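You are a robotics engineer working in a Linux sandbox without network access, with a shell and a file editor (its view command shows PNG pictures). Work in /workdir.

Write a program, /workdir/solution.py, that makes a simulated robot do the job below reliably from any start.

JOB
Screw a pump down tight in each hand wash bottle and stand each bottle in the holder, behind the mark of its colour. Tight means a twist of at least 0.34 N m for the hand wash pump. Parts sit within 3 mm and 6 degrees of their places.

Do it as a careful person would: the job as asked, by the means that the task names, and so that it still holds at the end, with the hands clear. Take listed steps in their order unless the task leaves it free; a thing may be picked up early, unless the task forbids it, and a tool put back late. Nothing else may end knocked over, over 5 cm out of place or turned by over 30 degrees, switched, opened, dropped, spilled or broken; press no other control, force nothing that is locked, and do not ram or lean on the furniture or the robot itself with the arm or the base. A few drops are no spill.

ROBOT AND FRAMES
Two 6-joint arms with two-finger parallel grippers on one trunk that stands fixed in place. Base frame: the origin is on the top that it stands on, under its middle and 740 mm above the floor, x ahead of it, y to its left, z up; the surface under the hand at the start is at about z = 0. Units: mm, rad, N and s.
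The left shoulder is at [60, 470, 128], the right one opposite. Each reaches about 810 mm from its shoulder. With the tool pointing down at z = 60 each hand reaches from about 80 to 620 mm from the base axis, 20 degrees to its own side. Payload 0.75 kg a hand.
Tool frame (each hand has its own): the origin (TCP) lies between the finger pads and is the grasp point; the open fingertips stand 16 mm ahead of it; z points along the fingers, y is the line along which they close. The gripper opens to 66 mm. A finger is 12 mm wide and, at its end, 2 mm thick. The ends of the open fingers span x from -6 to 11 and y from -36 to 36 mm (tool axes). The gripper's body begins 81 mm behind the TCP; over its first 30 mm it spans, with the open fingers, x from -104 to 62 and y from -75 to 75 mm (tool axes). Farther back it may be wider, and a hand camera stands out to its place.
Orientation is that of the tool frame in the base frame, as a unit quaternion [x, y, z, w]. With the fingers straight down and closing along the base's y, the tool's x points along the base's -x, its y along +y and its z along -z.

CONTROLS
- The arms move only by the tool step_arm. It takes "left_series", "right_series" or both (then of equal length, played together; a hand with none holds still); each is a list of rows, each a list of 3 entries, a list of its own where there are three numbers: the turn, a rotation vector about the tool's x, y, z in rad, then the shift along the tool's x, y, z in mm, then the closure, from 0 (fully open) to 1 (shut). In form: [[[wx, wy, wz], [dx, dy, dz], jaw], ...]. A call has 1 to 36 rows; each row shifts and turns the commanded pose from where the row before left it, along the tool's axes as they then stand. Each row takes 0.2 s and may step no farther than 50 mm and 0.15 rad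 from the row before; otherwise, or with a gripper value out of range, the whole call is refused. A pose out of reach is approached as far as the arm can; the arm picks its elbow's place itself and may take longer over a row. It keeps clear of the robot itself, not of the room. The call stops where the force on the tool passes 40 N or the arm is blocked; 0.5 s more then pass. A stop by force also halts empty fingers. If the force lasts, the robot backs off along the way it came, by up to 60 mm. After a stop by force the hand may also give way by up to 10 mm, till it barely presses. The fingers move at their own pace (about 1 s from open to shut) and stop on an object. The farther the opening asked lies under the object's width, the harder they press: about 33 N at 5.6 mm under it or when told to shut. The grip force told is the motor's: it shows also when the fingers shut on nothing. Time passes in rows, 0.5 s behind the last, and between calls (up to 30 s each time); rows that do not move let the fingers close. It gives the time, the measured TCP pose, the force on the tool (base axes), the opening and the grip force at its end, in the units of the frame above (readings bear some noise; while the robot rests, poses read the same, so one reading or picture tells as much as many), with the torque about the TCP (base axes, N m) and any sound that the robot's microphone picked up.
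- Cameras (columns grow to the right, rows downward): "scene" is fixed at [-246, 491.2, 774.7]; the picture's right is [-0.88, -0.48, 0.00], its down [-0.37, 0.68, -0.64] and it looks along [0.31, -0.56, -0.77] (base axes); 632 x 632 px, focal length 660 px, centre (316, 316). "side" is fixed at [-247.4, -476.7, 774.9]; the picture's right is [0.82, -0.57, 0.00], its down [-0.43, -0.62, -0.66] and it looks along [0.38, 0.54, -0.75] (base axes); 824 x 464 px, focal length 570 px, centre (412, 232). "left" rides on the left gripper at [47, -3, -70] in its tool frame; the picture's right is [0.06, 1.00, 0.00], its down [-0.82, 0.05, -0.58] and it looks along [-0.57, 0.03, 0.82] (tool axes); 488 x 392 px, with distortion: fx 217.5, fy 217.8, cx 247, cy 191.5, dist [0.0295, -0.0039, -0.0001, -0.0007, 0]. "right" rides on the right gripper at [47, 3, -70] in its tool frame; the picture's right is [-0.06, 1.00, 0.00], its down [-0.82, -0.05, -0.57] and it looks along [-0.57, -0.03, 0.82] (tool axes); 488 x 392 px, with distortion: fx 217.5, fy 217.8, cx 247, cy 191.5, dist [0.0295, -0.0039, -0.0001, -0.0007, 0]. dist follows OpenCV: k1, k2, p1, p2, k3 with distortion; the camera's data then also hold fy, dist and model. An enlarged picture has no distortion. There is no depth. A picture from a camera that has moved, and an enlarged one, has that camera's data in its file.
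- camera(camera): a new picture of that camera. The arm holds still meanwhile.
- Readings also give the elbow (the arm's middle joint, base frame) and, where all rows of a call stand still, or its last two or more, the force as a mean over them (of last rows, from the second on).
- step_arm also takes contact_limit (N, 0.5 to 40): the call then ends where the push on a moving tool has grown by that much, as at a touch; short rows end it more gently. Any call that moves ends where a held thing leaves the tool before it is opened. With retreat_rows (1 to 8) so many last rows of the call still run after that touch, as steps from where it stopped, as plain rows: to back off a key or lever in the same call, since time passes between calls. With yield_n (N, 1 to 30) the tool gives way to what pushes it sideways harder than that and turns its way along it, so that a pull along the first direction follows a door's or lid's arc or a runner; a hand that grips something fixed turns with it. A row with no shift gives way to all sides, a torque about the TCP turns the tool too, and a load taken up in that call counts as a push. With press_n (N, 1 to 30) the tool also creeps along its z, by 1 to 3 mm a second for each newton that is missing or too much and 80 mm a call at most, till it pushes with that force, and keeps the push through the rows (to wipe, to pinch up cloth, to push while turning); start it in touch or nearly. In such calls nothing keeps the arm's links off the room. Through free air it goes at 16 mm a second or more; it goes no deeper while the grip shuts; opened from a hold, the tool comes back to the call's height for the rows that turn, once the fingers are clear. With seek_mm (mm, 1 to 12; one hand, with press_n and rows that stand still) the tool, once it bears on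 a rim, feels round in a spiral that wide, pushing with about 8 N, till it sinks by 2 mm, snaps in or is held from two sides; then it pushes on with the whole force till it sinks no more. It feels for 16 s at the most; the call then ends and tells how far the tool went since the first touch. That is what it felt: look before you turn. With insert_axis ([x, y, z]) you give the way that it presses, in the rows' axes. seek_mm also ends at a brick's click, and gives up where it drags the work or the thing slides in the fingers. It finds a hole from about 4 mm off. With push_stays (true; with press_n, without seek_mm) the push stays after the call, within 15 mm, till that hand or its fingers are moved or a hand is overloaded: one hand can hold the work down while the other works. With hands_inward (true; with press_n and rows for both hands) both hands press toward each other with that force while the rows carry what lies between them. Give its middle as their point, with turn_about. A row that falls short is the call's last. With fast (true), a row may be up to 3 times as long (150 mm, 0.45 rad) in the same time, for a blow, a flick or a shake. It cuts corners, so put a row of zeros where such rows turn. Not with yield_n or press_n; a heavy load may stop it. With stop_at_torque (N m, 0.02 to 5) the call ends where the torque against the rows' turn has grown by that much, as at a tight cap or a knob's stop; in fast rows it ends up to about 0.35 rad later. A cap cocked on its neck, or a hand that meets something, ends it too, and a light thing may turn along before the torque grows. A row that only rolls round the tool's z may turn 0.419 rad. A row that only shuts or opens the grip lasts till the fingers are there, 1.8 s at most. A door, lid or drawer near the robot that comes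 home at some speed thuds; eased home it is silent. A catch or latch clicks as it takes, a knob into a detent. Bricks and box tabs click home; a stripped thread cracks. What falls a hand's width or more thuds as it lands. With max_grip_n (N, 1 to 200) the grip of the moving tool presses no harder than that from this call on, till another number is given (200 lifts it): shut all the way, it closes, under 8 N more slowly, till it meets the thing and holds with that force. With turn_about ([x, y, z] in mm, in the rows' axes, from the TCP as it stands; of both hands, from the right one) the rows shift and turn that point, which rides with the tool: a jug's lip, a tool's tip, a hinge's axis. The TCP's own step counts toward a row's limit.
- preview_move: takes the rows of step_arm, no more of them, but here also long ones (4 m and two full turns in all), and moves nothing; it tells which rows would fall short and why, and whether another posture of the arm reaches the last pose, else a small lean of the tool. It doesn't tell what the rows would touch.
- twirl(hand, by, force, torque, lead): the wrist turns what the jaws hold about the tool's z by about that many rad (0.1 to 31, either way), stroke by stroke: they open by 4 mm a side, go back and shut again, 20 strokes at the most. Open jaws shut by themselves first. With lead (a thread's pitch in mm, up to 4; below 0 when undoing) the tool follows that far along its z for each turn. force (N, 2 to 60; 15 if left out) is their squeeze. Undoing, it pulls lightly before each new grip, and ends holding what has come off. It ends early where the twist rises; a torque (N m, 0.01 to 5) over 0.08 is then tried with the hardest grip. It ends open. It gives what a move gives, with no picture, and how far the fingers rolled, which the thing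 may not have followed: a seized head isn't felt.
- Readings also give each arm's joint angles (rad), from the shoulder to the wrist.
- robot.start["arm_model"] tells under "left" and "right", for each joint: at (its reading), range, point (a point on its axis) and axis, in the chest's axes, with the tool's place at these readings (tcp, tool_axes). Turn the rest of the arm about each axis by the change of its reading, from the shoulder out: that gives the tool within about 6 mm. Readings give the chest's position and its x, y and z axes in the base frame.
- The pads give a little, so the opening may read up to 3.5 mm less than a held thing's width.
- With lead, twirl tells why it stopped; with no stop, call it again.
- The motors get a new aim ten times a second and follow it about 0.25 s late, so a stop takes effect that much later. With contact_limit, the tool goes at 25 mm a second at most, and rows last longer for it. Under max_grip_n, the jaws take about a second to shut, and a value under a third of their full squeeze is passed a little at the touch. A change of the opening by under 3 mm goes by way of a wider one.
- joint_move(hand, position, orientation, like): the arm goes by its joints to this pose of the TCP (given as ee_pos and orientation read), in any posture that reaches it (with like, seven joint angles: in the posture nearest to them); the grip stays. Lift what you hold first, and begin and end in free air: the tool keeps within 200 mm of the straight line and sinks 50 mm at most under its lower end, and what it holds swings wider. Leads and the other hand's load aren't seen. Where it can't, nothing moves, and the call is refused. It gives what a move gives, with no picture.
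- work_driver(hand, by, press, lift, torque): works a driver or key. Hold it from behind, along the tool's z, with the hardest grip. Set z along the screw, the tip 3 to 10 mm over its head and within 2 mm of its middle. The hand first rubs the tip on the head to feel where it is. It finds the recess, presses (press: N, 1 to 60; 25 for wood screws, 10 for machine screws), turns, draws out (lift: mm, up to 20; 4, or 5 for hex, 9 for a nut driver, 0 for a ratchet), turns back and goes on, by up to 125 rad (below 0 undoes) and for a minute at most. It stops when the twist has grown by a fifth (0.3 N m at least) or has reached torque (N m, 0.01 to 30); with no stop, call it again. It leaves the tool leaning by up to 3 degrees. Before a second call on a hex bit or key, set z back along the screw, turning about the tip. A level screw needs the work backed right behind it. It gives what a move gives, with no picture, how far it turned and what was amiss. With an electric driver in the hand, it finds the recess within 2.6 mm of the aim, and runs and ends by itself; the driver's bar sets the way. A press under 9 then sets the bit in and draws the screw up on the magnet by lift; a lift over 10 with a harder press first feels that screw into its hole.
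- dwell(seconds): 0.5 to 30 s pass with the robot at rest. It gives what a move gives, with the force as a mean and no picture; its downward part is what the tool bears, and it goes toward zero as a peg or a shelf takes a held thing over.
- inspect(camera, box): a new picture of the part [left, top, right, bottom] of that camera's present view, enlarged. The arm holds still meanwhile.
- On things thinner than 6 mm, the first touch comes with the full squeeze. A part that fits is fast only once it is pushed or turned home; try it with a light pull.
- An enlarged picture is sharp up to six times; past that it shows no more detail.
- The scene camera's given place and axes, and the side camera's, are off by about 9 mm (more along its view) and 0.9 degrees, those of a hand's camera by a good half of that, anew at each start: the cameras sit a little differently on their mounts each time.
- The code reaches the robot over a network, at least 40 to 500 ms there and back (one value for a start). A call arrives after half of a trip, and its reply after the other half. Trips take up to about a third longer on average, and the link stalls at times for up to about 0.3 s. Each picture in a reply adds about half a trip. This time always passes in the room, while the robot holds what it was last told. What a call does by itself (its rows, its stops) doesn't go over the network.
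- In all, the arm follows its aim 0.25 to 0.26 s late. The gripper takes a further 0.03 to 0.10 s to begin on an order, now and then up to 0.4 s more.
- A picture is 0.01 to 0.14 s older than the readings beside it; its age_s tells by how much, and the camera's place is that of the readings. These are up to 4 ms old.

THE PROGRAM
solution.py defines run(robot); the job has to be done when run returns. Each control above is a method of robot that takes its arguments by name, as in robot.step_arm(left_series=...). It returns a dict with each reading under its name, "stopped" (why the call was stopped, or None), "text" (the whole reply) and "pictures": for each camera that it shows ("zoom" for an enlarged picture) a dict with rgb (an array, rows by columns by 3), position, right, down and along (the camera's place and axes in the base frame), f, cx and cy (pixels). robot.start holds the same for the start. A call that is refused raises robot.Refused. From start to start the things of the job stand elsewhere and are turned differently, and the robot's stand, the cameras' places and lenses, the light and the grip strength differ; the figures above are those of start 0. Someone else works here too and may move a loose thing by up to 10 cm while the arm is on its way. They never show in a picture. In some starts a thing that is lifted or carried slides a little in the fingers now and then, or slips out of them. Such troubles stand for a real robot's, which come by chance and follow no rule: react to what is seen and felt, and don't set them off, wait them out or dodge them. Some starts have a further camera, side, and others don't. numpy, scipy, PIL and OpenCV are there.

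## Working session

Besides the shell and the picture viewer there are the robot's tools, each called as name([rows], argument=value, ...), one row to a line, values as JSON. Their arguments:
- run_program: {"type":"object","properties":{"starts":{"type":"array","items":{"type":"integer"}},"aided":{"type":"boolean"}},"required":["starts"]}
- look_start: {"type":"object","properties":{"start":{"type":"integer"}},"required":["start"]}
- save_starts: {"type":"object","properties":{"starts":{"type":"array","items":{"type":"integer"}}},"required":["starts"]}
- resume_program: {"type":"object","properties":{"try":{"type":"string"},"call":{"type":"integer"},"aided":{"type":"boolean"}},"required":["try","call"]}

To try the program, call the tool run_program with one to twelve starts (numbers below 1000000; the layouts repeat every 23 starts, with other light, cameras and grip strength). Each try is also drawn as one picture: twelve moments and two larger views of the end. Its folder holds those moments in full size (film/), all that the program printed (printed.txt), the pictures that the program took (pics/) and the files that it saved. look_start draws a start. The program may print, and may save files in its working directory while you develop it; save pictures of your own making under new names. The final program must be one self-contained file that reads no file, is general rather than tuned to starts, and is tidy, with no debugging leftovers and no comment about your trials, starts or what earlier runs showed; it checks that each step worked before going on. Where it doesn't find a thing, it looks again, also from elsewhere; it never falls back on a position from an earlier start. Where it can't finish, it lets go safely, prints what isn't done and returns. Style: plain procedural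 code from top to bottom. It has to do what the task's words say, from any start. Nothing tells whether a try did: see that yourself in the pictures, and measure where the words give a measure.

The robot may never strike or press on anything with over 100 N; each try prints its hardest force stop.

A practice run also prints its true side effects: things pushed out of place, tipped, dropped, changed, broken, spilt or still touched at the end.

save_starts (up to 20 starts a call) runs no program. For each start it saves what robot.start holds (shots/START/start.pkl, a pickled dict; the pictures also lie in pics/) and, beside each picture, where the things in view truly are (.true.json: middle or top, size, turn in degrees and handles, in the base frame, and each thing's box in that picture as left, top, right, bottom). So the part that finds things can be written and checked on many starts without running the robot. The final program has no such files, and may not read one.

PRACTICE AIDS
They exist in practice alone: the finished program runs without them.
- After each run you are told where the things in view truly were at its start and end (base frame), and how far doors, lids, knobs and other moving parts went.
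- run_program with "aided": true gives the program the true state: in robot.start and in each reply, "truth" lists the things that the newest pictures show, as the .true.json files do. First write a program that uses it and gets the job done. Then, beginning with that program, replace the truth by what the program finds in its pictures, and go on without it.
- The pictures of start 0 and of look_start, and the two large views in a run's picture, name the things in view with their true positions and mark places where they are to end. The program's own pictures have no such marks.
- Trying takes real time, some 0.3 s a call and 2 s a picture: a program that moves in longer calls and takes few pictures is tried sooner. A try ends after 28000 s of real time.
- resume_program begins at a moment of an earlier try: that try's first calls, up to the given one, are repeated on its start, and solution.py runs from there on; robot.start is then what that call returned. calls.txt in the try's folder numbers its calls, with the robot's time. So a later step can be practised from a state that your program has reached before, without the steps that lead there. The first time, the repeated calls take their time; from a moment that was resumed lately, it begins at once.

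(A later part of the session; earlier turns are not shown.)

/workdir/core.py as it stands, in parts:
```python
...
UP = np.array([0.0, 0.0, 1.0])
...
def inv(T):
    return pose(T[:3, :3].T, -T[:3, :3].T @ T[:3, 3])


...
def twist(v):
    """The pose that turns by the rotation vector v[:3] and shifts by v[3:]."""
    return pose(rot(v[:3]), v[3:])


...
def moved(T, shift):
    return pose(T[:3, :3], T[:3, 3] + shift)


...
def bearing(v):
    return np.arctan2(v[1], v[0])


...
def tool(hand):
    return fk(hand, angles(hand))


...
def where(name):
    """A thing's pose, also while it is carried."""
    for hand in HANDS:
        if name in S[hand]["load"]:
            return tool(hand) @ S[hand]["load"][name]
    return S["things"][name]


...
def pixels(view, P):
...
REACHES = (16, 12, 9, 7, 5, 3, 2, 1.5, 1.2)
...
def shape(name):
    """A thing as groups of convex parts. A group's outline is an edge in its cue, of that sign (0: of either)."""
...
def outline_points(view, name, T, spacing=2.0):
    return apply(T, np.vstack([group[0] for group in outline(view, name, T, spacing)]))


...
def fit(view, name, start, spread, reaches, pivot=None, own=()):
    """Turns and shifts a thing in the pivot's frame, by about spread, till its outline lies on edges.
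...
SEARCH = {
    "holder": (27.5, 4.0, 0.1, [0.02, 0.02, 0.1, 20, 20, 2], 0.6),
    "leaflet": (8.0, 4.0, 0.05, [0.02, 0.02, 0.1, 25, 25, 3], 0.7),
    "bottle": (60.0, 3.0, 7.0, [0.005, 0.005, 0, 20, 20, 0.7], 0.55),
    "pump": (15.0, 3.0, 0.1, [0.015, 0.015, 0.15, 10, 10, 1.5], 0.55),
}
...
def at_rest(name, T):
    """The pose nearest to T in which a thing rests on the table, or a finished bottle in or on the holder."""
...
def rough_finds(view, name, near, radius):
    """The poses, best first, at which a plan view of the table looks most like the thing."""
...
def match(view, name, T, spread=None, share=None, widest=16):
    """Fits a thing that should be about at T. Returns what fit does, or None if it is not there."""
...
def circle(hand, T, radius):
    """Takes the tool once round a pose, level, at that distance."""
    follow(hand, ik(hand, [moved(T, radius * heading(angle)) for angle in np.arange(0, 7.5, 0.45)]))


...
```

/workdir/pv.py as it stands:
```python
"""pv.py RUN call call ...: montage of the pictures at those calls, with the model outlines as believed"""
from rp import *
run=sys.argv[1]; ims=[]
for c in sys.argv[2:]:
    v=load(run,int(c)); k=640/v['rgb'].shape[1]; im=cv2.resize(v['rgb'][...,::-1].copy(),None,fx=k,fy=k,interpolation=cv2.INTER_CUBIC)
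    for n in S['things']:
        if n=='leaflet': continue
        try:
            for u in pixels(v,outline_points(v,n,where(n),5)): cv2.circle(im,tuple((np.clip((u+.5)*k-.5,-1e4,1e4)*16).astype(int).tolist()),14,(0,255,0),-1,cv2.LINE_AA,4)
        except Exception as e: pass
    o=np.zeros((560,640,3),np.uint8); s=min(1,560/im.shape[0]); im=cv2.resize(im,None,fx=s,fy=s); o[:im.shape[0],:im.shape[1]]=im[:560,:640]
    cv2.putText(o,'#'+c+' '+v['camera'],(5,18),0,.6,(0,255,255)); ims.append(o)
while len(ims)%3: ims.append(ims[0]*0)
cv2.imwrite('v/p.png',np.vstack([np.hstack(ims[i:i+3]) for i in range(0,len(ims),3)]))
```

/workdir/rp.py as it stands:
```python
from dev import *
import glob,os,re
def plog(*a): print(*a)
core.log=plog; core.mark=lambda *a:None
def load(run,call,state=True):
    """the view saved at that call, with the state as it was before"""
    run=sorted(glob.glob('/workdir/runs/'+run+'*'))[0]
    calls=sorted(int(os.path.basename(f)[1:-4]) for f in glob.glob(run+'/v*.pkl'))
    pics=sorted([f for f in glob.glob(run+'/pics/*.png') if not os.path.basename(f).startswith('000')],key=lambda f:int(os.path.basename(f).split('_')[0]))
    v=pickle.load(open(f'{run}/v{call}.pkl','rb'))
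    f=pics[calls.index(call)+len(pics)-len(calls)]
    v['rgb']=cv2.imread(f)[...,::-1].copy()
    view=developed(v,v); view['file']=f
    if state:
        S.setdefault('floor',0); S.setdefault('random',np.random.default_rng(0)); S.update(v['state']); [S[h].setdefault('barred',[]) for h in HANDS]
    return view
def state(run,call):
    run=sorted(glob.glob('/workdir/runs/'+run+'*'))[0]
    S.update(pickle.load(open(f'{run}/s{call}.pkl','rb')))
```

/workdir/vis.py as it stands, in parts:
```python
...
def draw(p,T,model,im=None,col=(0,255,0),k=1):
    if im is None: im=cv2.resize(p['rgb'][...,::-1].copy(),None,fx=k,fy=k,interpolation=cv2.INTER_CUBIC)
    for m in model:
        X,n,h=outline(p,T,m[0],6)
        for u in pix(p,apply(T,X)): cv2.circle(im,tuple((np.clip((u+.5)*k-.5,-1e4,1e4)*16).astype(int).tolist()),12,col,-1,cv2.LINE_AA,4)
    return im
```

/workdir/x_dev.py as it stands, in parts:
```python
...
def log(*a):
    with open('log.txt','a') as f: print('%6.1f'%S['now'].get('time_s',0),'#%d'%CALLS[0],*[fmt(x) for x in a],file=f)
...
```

```bash
cd /workdir && python3 - <<'E'
import glob,re,numpy as np
rows=[]
for f in sorted(glob.glob('runs/04[0-3]_*/log.txt')):
    seq=[]
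    for l in open(f):
        m=re.search(r'#\d+ (over|into|down) \[(.*?)\] F \[(.*?)\]',l)
        if m:
            v=np.array(m[2].split(),float); F=np.array(m[3].split(),float)
            if m[1]=='down':
                if seq: rows.append((f[5:19],len(seq)//2,seq[-2][:2],seq[-1][2]+7,v,F))
                seq=[]
            else: seq.append(v)
print(len(rows),'attempts',np.bincount([r[1] for r in rows]))
np.set_printoptions(precision=1,suppress=True)
for r in rows:
    if r[4][2]>3 or r[1]>1: print(r[0],r[1],'over',r[2],'into z %.1f'%r[3],'down',r[4],r[5])
print(np.sort([r[3] for r in rows if r[4][2]<3]))
E
python3 pv.py 043_start46018 285 287 $(ls runs/043_start46018/v29*.pkl | head -1 | sed 's/.*\/v//;s/.pkl//'); sed -n 286,293p runs/043_start46018/calls.txt | tr '\n' ';'; grep -E "STATION" runs/043_start46018/log.txt
```

```text
92 attempts [ 0 86  4  1  1]
040_start23018 2 over [-1.9  0.6] into z 21.1 down [-0.  -1.1  1.3] [1.8 6.9 4.4]
042_start23022 2 over [0.5 1.3] into z 22.7 down [ 0.3 -0.5  0.5] [-2.1 -6.2  2.5]
043_start46009 2 over [0.3 0.9] into z 19.4 down [ 0.5 -1.4  1.5] [-0.5 -0.5  8.4]
043_start46010 2 over [-1.5  1.9] into z 17.8 down [-0.1  1.4  1.2] [ 2.4 -5.9  4.2]
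043_start46014 3 over [-1.3 -0.4] into z 20.6 down [-0.5  2.1  0.9] [1.1 5.1 7.4]
043_start46017 1 over [ 0.2 -1.9] into z 24.4 down [ 0.3 -2.5 16.9] [-2.2  3.2 13.8]
043_start46019 1 over [-0.6  0.2] into z 23.7 down [ 0.6  5.6 17.3] [-1.6 -4.5 13.1]
043_start46019 4 over [2.  3.5] into z 23.9 down [ 0.5 -6.3 17.3] [-2.6  8.7 15.9]
[15.8 16.  16.9 17.8 17.9 18.5 18.6 18.6 18.8 18.8 19.  19.2 19.4 19.4
 19.6 19.7 19.7 19.8 19.9 19.9 20.  20.  20.2 20.4 20.5 20.6 20.6 20.6
 20.6 20.8 20.8 20.9 20.9 21.  21.  21.  21.1 21.1 21.1 21.1 21.1 21.1
 21.2 21.2 21.2 21.3 21.3 21.4 21.5 21.5 21.5 21.7 21.8 21.9 21.9 21.9
 21.9 22.  22.  22.1 22.1 22.1 22.1 22.2 22.3 22.3 22.4 22.4 22.6 22.6
 22.6 22.6 22.7 22.8 23.  23.1 23.1 23.2 23.3 23.4 23.4 23.5 23.6 23.7
 23.9 24.2 24.2 24.2 24.4]
286 526.3 s step_arm;287 526.4 s inspect;288 529.4 s step_arm;289 530.4 s step_arm;290 531.5 s step_arm;291 533.0 s step_arm;292 533.9 s step_arm;293 534.8 s step_arm; 156.8 #67 STATION blue bottle first pump right [ 280. -120.    0.] -1.81
 465.7 #248 STATION purple bottle second pump left [190. 240.   0.] 1.99
 549.1 #303 STATION purple bottle second pump left [189.07 238.96   0.  ] 1.99
```

View /workdir/v/p.png

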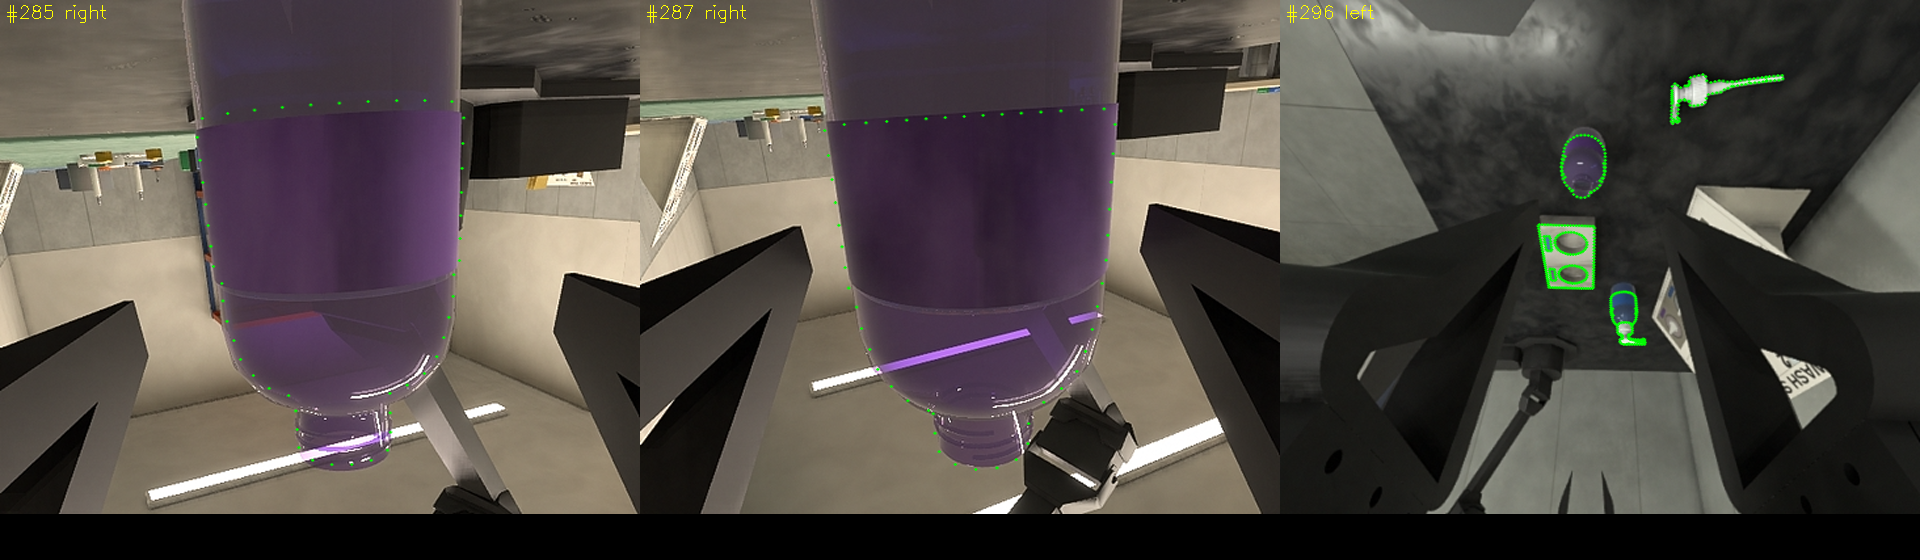

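```bash
cd /workdir && export OPENBLAS_NUM_THREADS=1; cat > h8.py <<'E'
from rp import *
def old_fit(view, name, T, grip):
    spread, fits = np.array([0.04, 0.1, 0.08, 2.5, 1, 3.5]), []
    swings = [(side * swing, 0, 5) for swing in (0.08, 0.16, 0.3, 0.5, 0.7) for side in (-1, 1)]
    for swing, drop, widest in [(0, 0, 2), (0, 0, 5), (0, 0, 12), (0, 8, 5), (0, 16, 5), *swings]:
        start = moved(grip @ twist([0, swing, 0, 0, 0, 0]) @ inv(grip) @ T, -drop * UP)
        fits.append(fit(view, name, start, spread * max(widest / 6, 1), [r for r in REACHES if r <= widest], grip, [name]))
    return max(fits, key=lambda found: (found[1] - 0.4) * found[2] * (1.15 if found is fits[0] else 1))
n=0
for d in sorted(glob.glob('runs/043_*')):
    for l in open(d+'/log.txt'):
        m=re.match(r'\s*[\d.]+ #(\d+) in hand (\w+ bottle) \[(.*?)\] \[(.*?)\] ([\d.]+) (\d+)',l)
        if m and int(m[6])>110:
            v=load(os.path.basename(d),int(m[1])); name=m[2]; T=where(name); g=tool(v['camera'])
            o=old_fit(v,name,T,g); p=np.array(m[4].split(),float); n+=1
            if np.abs(o[0][:3,3]-p).max()>.3 or np.abs(T[:3,3]-p).max()>2: print(d[9:],m[1],'old-new',o[0][:3,3]-p,'new-prior',p-T[:3,3],'%.2f'%o[1],m[5])
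print(n)
E
timeout 500 python3 h8.py; python3 pv.py 043_start46019 463 468 476 484 497 509
```

```text
start46009 569 old-new [-0.55 -0.87  0.72] new-prior [-1.31  2.98  0.44] 0.85 0.91
start46009 572 old-new [-0.46 -0.54  0.54] new-prior [ 2.77 -2.76 -0.2 ] 0.81 0.90
start46009 577 old-new [-0.71 -0.76  0.71] new-prior [ 0.09  0.26 -0.17] 0.80 0.90
start46013 436 old-new [-0.11 -0.01  0.34] new-prior [-1.12 -2.09 -0.19] 0.96 0.96
start46013 439 old-new [ 0. -0. -0.] new-prior [-0.86  3.68  0.38] 0.87 0.87
start46018 430 old-new [ 0.14 -0.21 -1.35] new-prior [-0.37  0.11  1.44] 0.82 0.87
start46019 468 old-new [0.06 0.25 0.28] new-prior [0.56 4.73 0.06] 0.86 0.86
106
```

View /workdir/v/p.png

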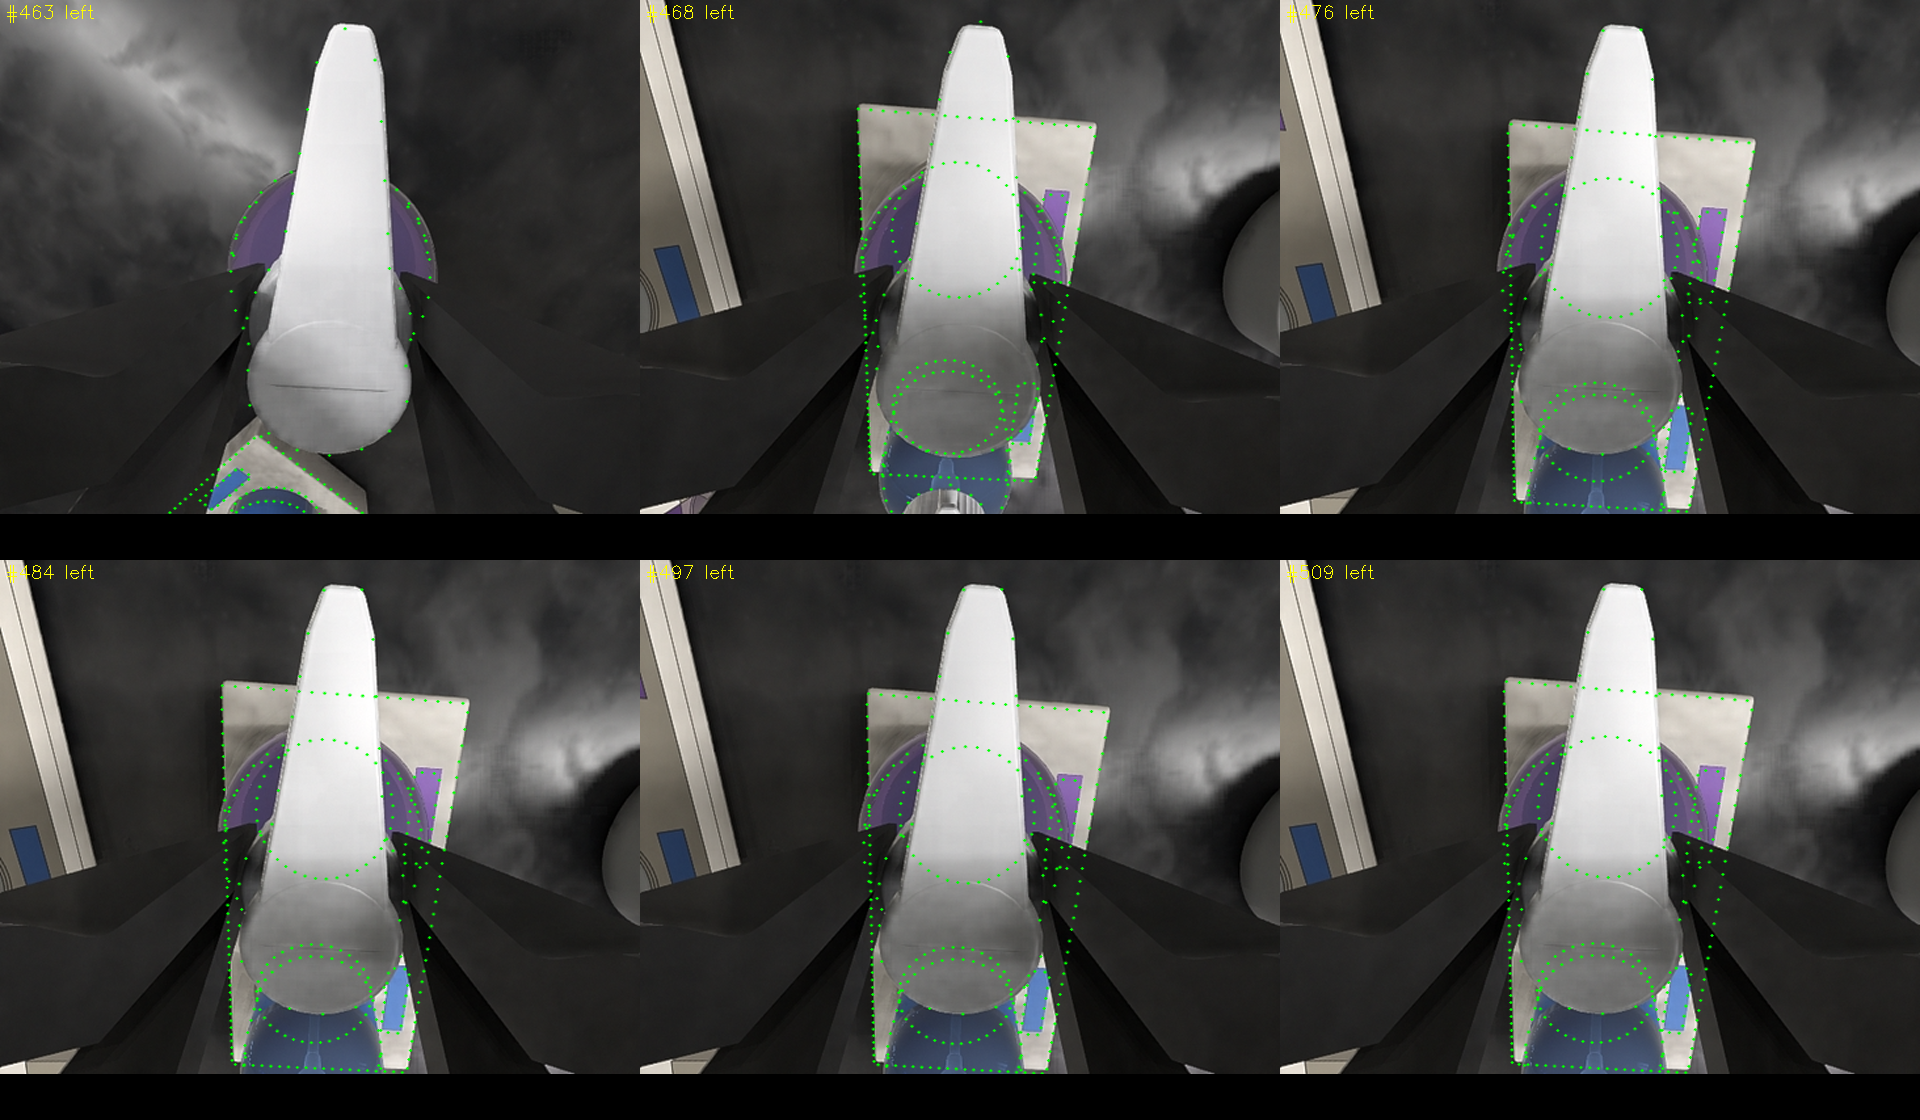

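```bash
cd /workdir && python3 - <<'E'
import glob,re,numpy as np
np.set_printoptions(precision=1,suppress=True)
rows=[]
for f in sorted(glob.glob('runs/04[0-3]_*/log.txt')):
    for l in open(f):
        m=re.search(r'SHIFT \w+ \w+ (\w+) \[(.*?)\]',l)
        if m:
            p=np.array(m[2].split(),float)[:2]; out=p-[60,470 if m[1]=='left' else -470]; out/=np.linalg.norm(out); R=np.array([out,[-out[1],out[0]]]); cur=None
        m=re.search(r'#\d+ (over|into|down) \[(.*?)\] F \[(.*?)\]',l)
        if m:
            v=np.array(m[2].split(),float)
            if m[1]=='over': cur=dict(run=f[5:19],over=R@v[:2],ok=False); rows.append(cur)
            elif m[1]=='into': cur.update(into=R@v[:2],z=v[2]+7)
            elif cur: cur.update(ok=v[2]<3,down=R@v[:2])
for r in rows:
    if not r['ok']: print(r['run'],'over',r['over'],'into',r['into'],'z %.1f'%r['z'],r.get('down',''))
G=[r for r in rows if r['ok']]
for k in ('over','into'):
    A=np.array([r[k] for r in G]); print(k,'mean',A.mean(0),'sd',A.std(0),'min',A.min(0),'max',A.max(0))
E
```

```text
040_start23018 over [-0.6  0.4] into [0.6 0.8] z 24.2 
042_start23022 over [ 2.8 -1.5] into [2.1 0.1] z 24.9 
043_start46009 over [1.9 0. ] into [3.8 2.4] z 24.4 
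043_start46010 over [ 0.  -0.2] into [ 0.3 -2.5] z 24.7 
043_start46014 over [ 0.9 -0.4] into [2.8 0.2] z 25.2 
043_start46014 over [-0.7 -0.4] into [ 1.4 -0.9] z 26.0 
043_start46017 over [ 1.8 -0.4] into [1.6 0.4] z 24.4 [ 2.4 -0.5]
043_start46019 over [0.  0.6] into [1. 1.] z 23.7 [5.5 0.8]
043_start46019 over [-0.2  0.5] into [1.4 2.7] z 25.5 
043_start46019 over [ 0.1 -0.5] into [0.9 0.1] z 25.0 
043_start46019 over [ 2.4 -1.5] into [4.  0.3] z 27.4 
043_start46019 over [-2.8  2.8] into [0.1 1.5] z 23.9 [ 6.2 -1.1]
over mean [-0.2  0. ] sd [1.  0.8] min [-4.2 -1.7] max [2.5 2.1]
into mean [ 0.1 -0.2] sd [1.  0.9] min [-2.9 -3.2] max [1.6 2. ]
```

```bash
cd /workdir && export OPENBLAS_NUM_THREADS=1; ls runs/043_start46009/v*.pkl | sed 's/.*\/v//;s/.pkl//' | sort -n | head -8 | tr '\n' ' '; python3 pv.py 043_start46009 $(ls runs/043_start46009/v*.pkl | sed 's/.*\/v//;s/.pkl//' | sort -n | head -6)
```

```text
5 6 7 8 10 13 16 19 
```

View /workdir/v/p.png

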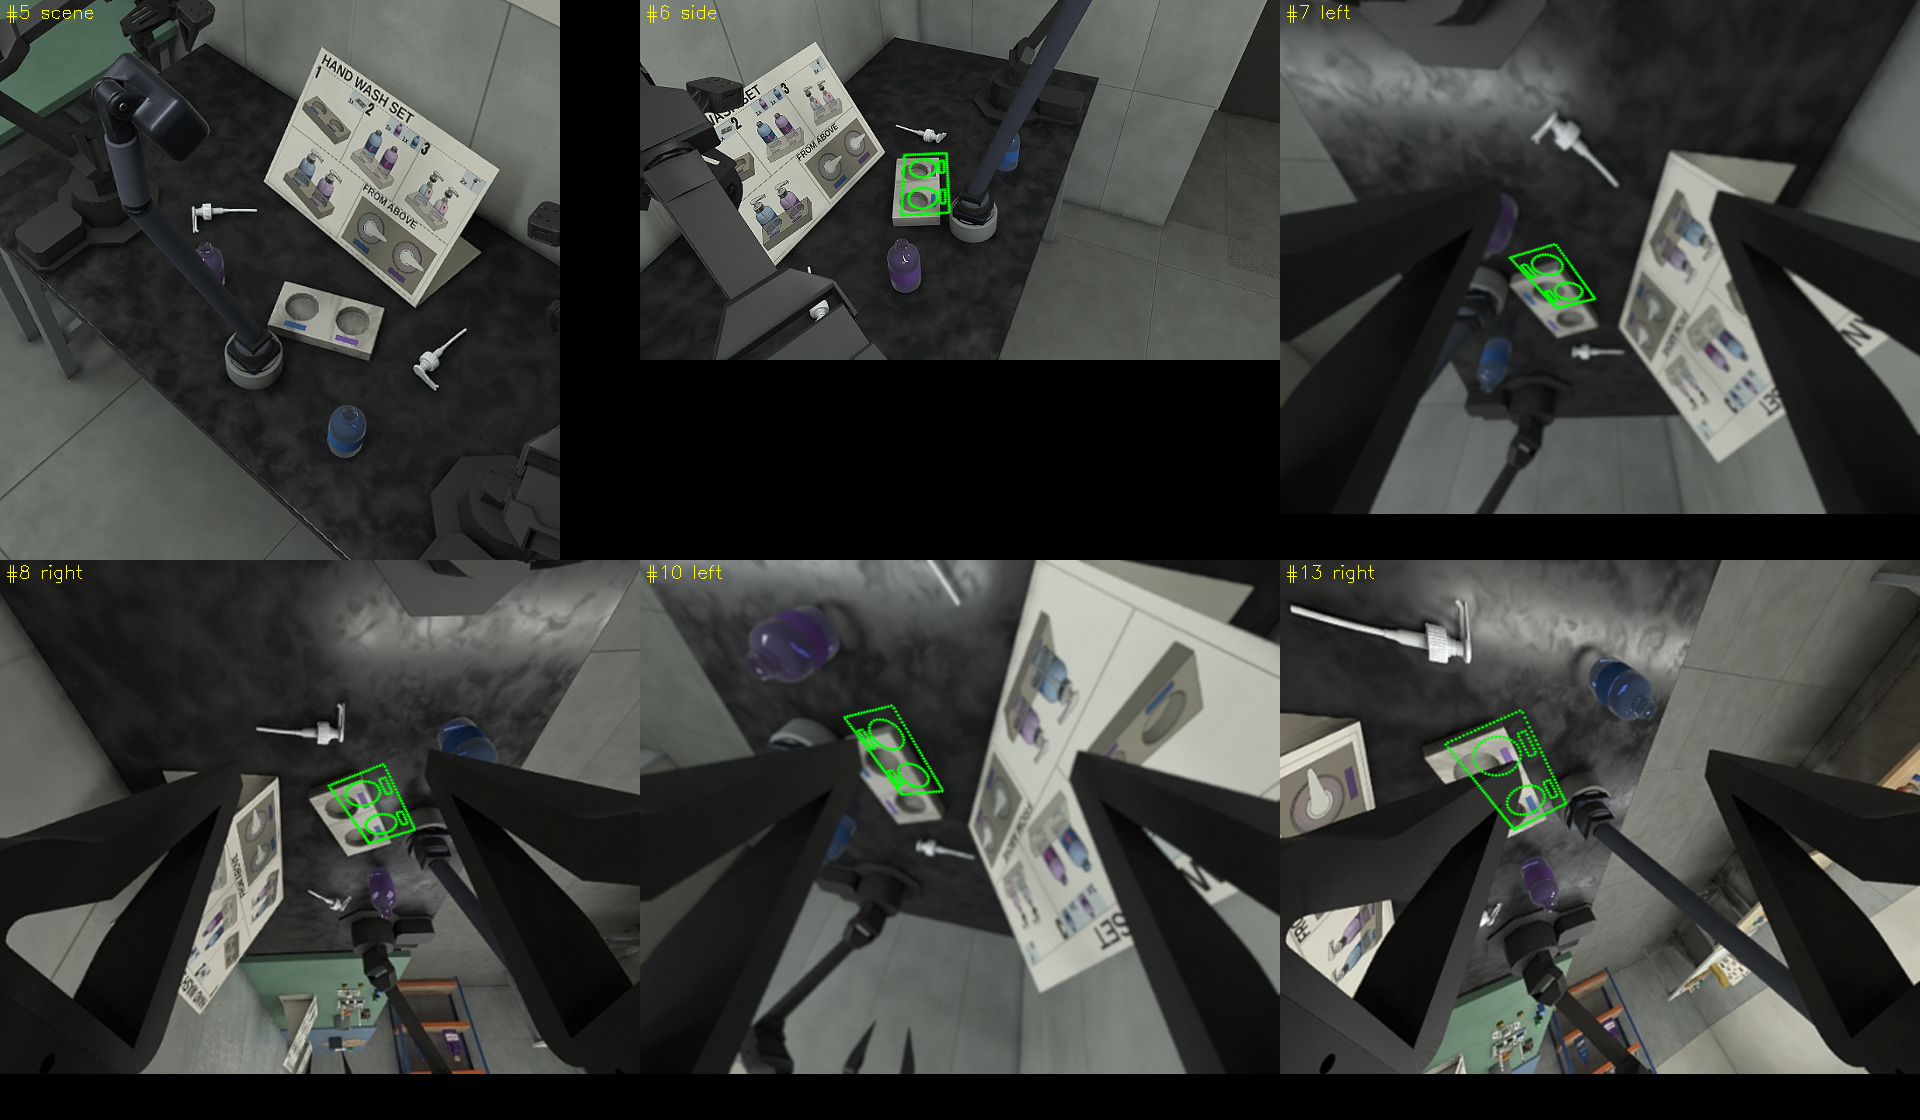

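```bash
cd /workdir && export OPENBLAS_NUM_THREADS=1; cat > l1.py <<'E'
from rp import *
ims=[]
for c in (5,6,7,10):
    v=load('043_start46009',c); im=v['rgb'][...,::-1].copy()
    for j,T in enumerate(rough_finds(v,'leaflet',np.array([200.,0]),700)):
        r=fit(v,'leaflet',at_rest('leaflet',T),np.array(SEARCH['leaflet'][3],float),(16, 11, 7, 4, 2.5, 1.5))
        print(c,T[:2,3],'%.0f'%np.degrees(bearing(T[:3,0])),'->',r[0][:3,3],'%.0f'%np.degrees(bearing(r[0][:3,0])),'%.2f'%r[1],r[2],len(outline_points(v,'leaflet',r[0])))
        if j==0:
            for u in pixels(v,outline_points(v,'leaflet',T)): cv2.circle(im,tuple(np.clip(u,-1e4,1e4).astype(int).tolist()),1,(255,0,255),-1)
            im=draw(v,'leaflet',r[0],im)
    ims.append(cv2.resize(im,None,fx=480/im.shape[0],fy=480/im.shape[0]))
cv2.imwrite('v/p.png',np.hstack(ims[:3]))
E
python3 l1.py
```

```text
5 [375.  60.] -94 -> [372.56  54.43  -1.1 ] -96 0.54 120 120
5 [371.  32.] -94 -> [376.31  47.45  -2.3 ] -94 0.40 120 120
5 [375.  88.] -94 -> [375.53  94.15  -1.72] -95 0.18 120 120
5 [371.   4.] -94 -> [361.31   0.09  -0.85] -94 0.29 120 120
6 [ 483. -176.] -42 -> [ 482.83 -178.24    0.08] -41 0.33 118 120
6 [ 503. -192.] -39 -> [ 506.34 -198.78    0.19] -41 0.34 115 120
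6 [ 463. -156.] -42 -> [ 467.9  -165.64    0.18] -41 0.35 120 120
6 [ 523. -208.] -39 -> [ 542.1  -229.82    0.59] -41 0.37 110 120
7 [395.  24.] -94 -> [396.55  31.6   -0.73] -93 0.52 98 120
7 [395.  52.] -94 -> [397.05  44.92   0.49] -93 0.44 101 120
7 [391. -20.] -94 -> [391.58 -53.61   0.65] -93 0.62 85 120
7 [391. -48.] -94 -> [391.37 -61.19  -0.1 ] -93 0.69 86 120
10 [ 419. -380.] -71 -> [ 429.94 -372.81   -0.03] -68 0.31 120 120
10 [ 411. -356.] -71 -> [ 422.08 -350.26    0.02] -68 0.31 120 120
10 [ 427. -404.] -71 -> [ 437.1  -397.88   -0.01] -68 0.30 120 120
10 [ 403. -332.] -71 -> [ 413.73 -327.05    0.01] -69 0.31 120 120
```

View /workdir/v/p.png

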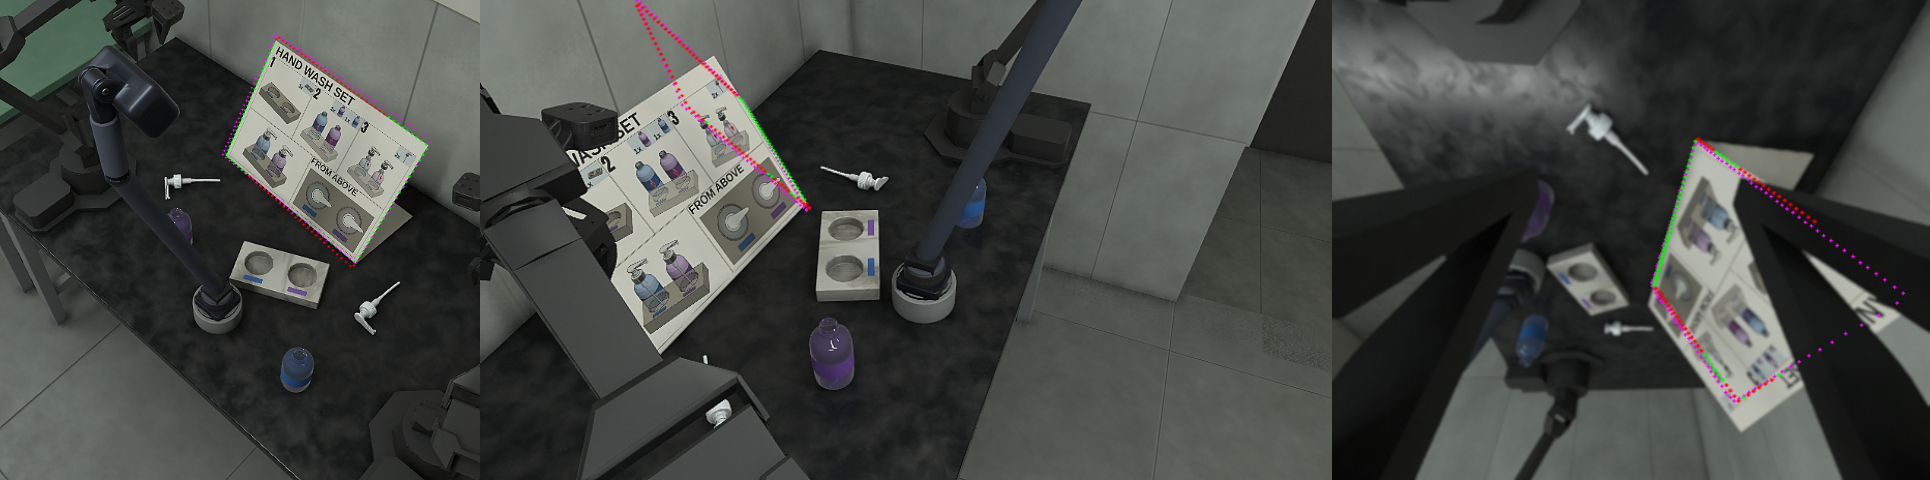

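```bash
cd /workdir; ls; wc -l src/*.py solution.py final_1.py; cat build.sh
```

```text
C008.pkl
C015.pkl
__pycache__
a.py
a2.py
a3.py
a4.py
a5.py
a6.py
a7.py
a8.py
all.pkl
b.py
bg
build.sh
core.py
dev.py
ed.py
em.py
final_1.py
guard.pkl
h1.py
h2.py
h2_0.pkl
h2_1.pkl
h3.py
h4.py
h5.py
h50.out
h51.out
h5_0.pkl
h5_1.pkl
h5a_0.pkl
h5a_1.pkl
h6.py
h7.py
h8.py
held.py
held0.pkl
held1.pkl
l1.py
lay.py
lib.py
lib0.py
mont.py
old
p.out
p1.out
p2.out
par.sh
pics
pnp.py
pnp1.pkl
pnp10.pkl
pnp17.pkl
pnp8.pkl
pv.py
q.py
rp.py
runs
shots
show.sh
solution.py
src
st.py
start0
sum.sh
t.py
t2.py
t3.py
t4.py
t5.py
v
vis.py
x1.py
x_dev.py
x_drop.py
x_tests.py
    91 src/10_head.py
    90 src/20_kin.py
   119 src/30_move.py
   204 src/40_room.py
   302 src/50_see.py
   152 src/55_find.py
    49 src/60_cal.py
   232 src/65_look.py
   233 src/70_plan.py
   400 src/80_work.py
   103 src/90_main.py
  2022 solution.py
  1910 final_1.py
  5907 total
#!/bin/bash
# build.sh [extra]: core.py = src/*.py; solution.py = core + extra, or core without its log lines
cd /workdir; cat src/*.py > core.py
if [ -n "$1" ]; then cat core.py "$@" > solution.py; else grep -v -E "^\s*(log\(|mark\(|if S.get\('verbose'\))" core.py | sed -e :a -e '/^\n*$/{$d;N;ba' -e '}' > solution.py; fi
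python3 -m py_compile solution.py
```

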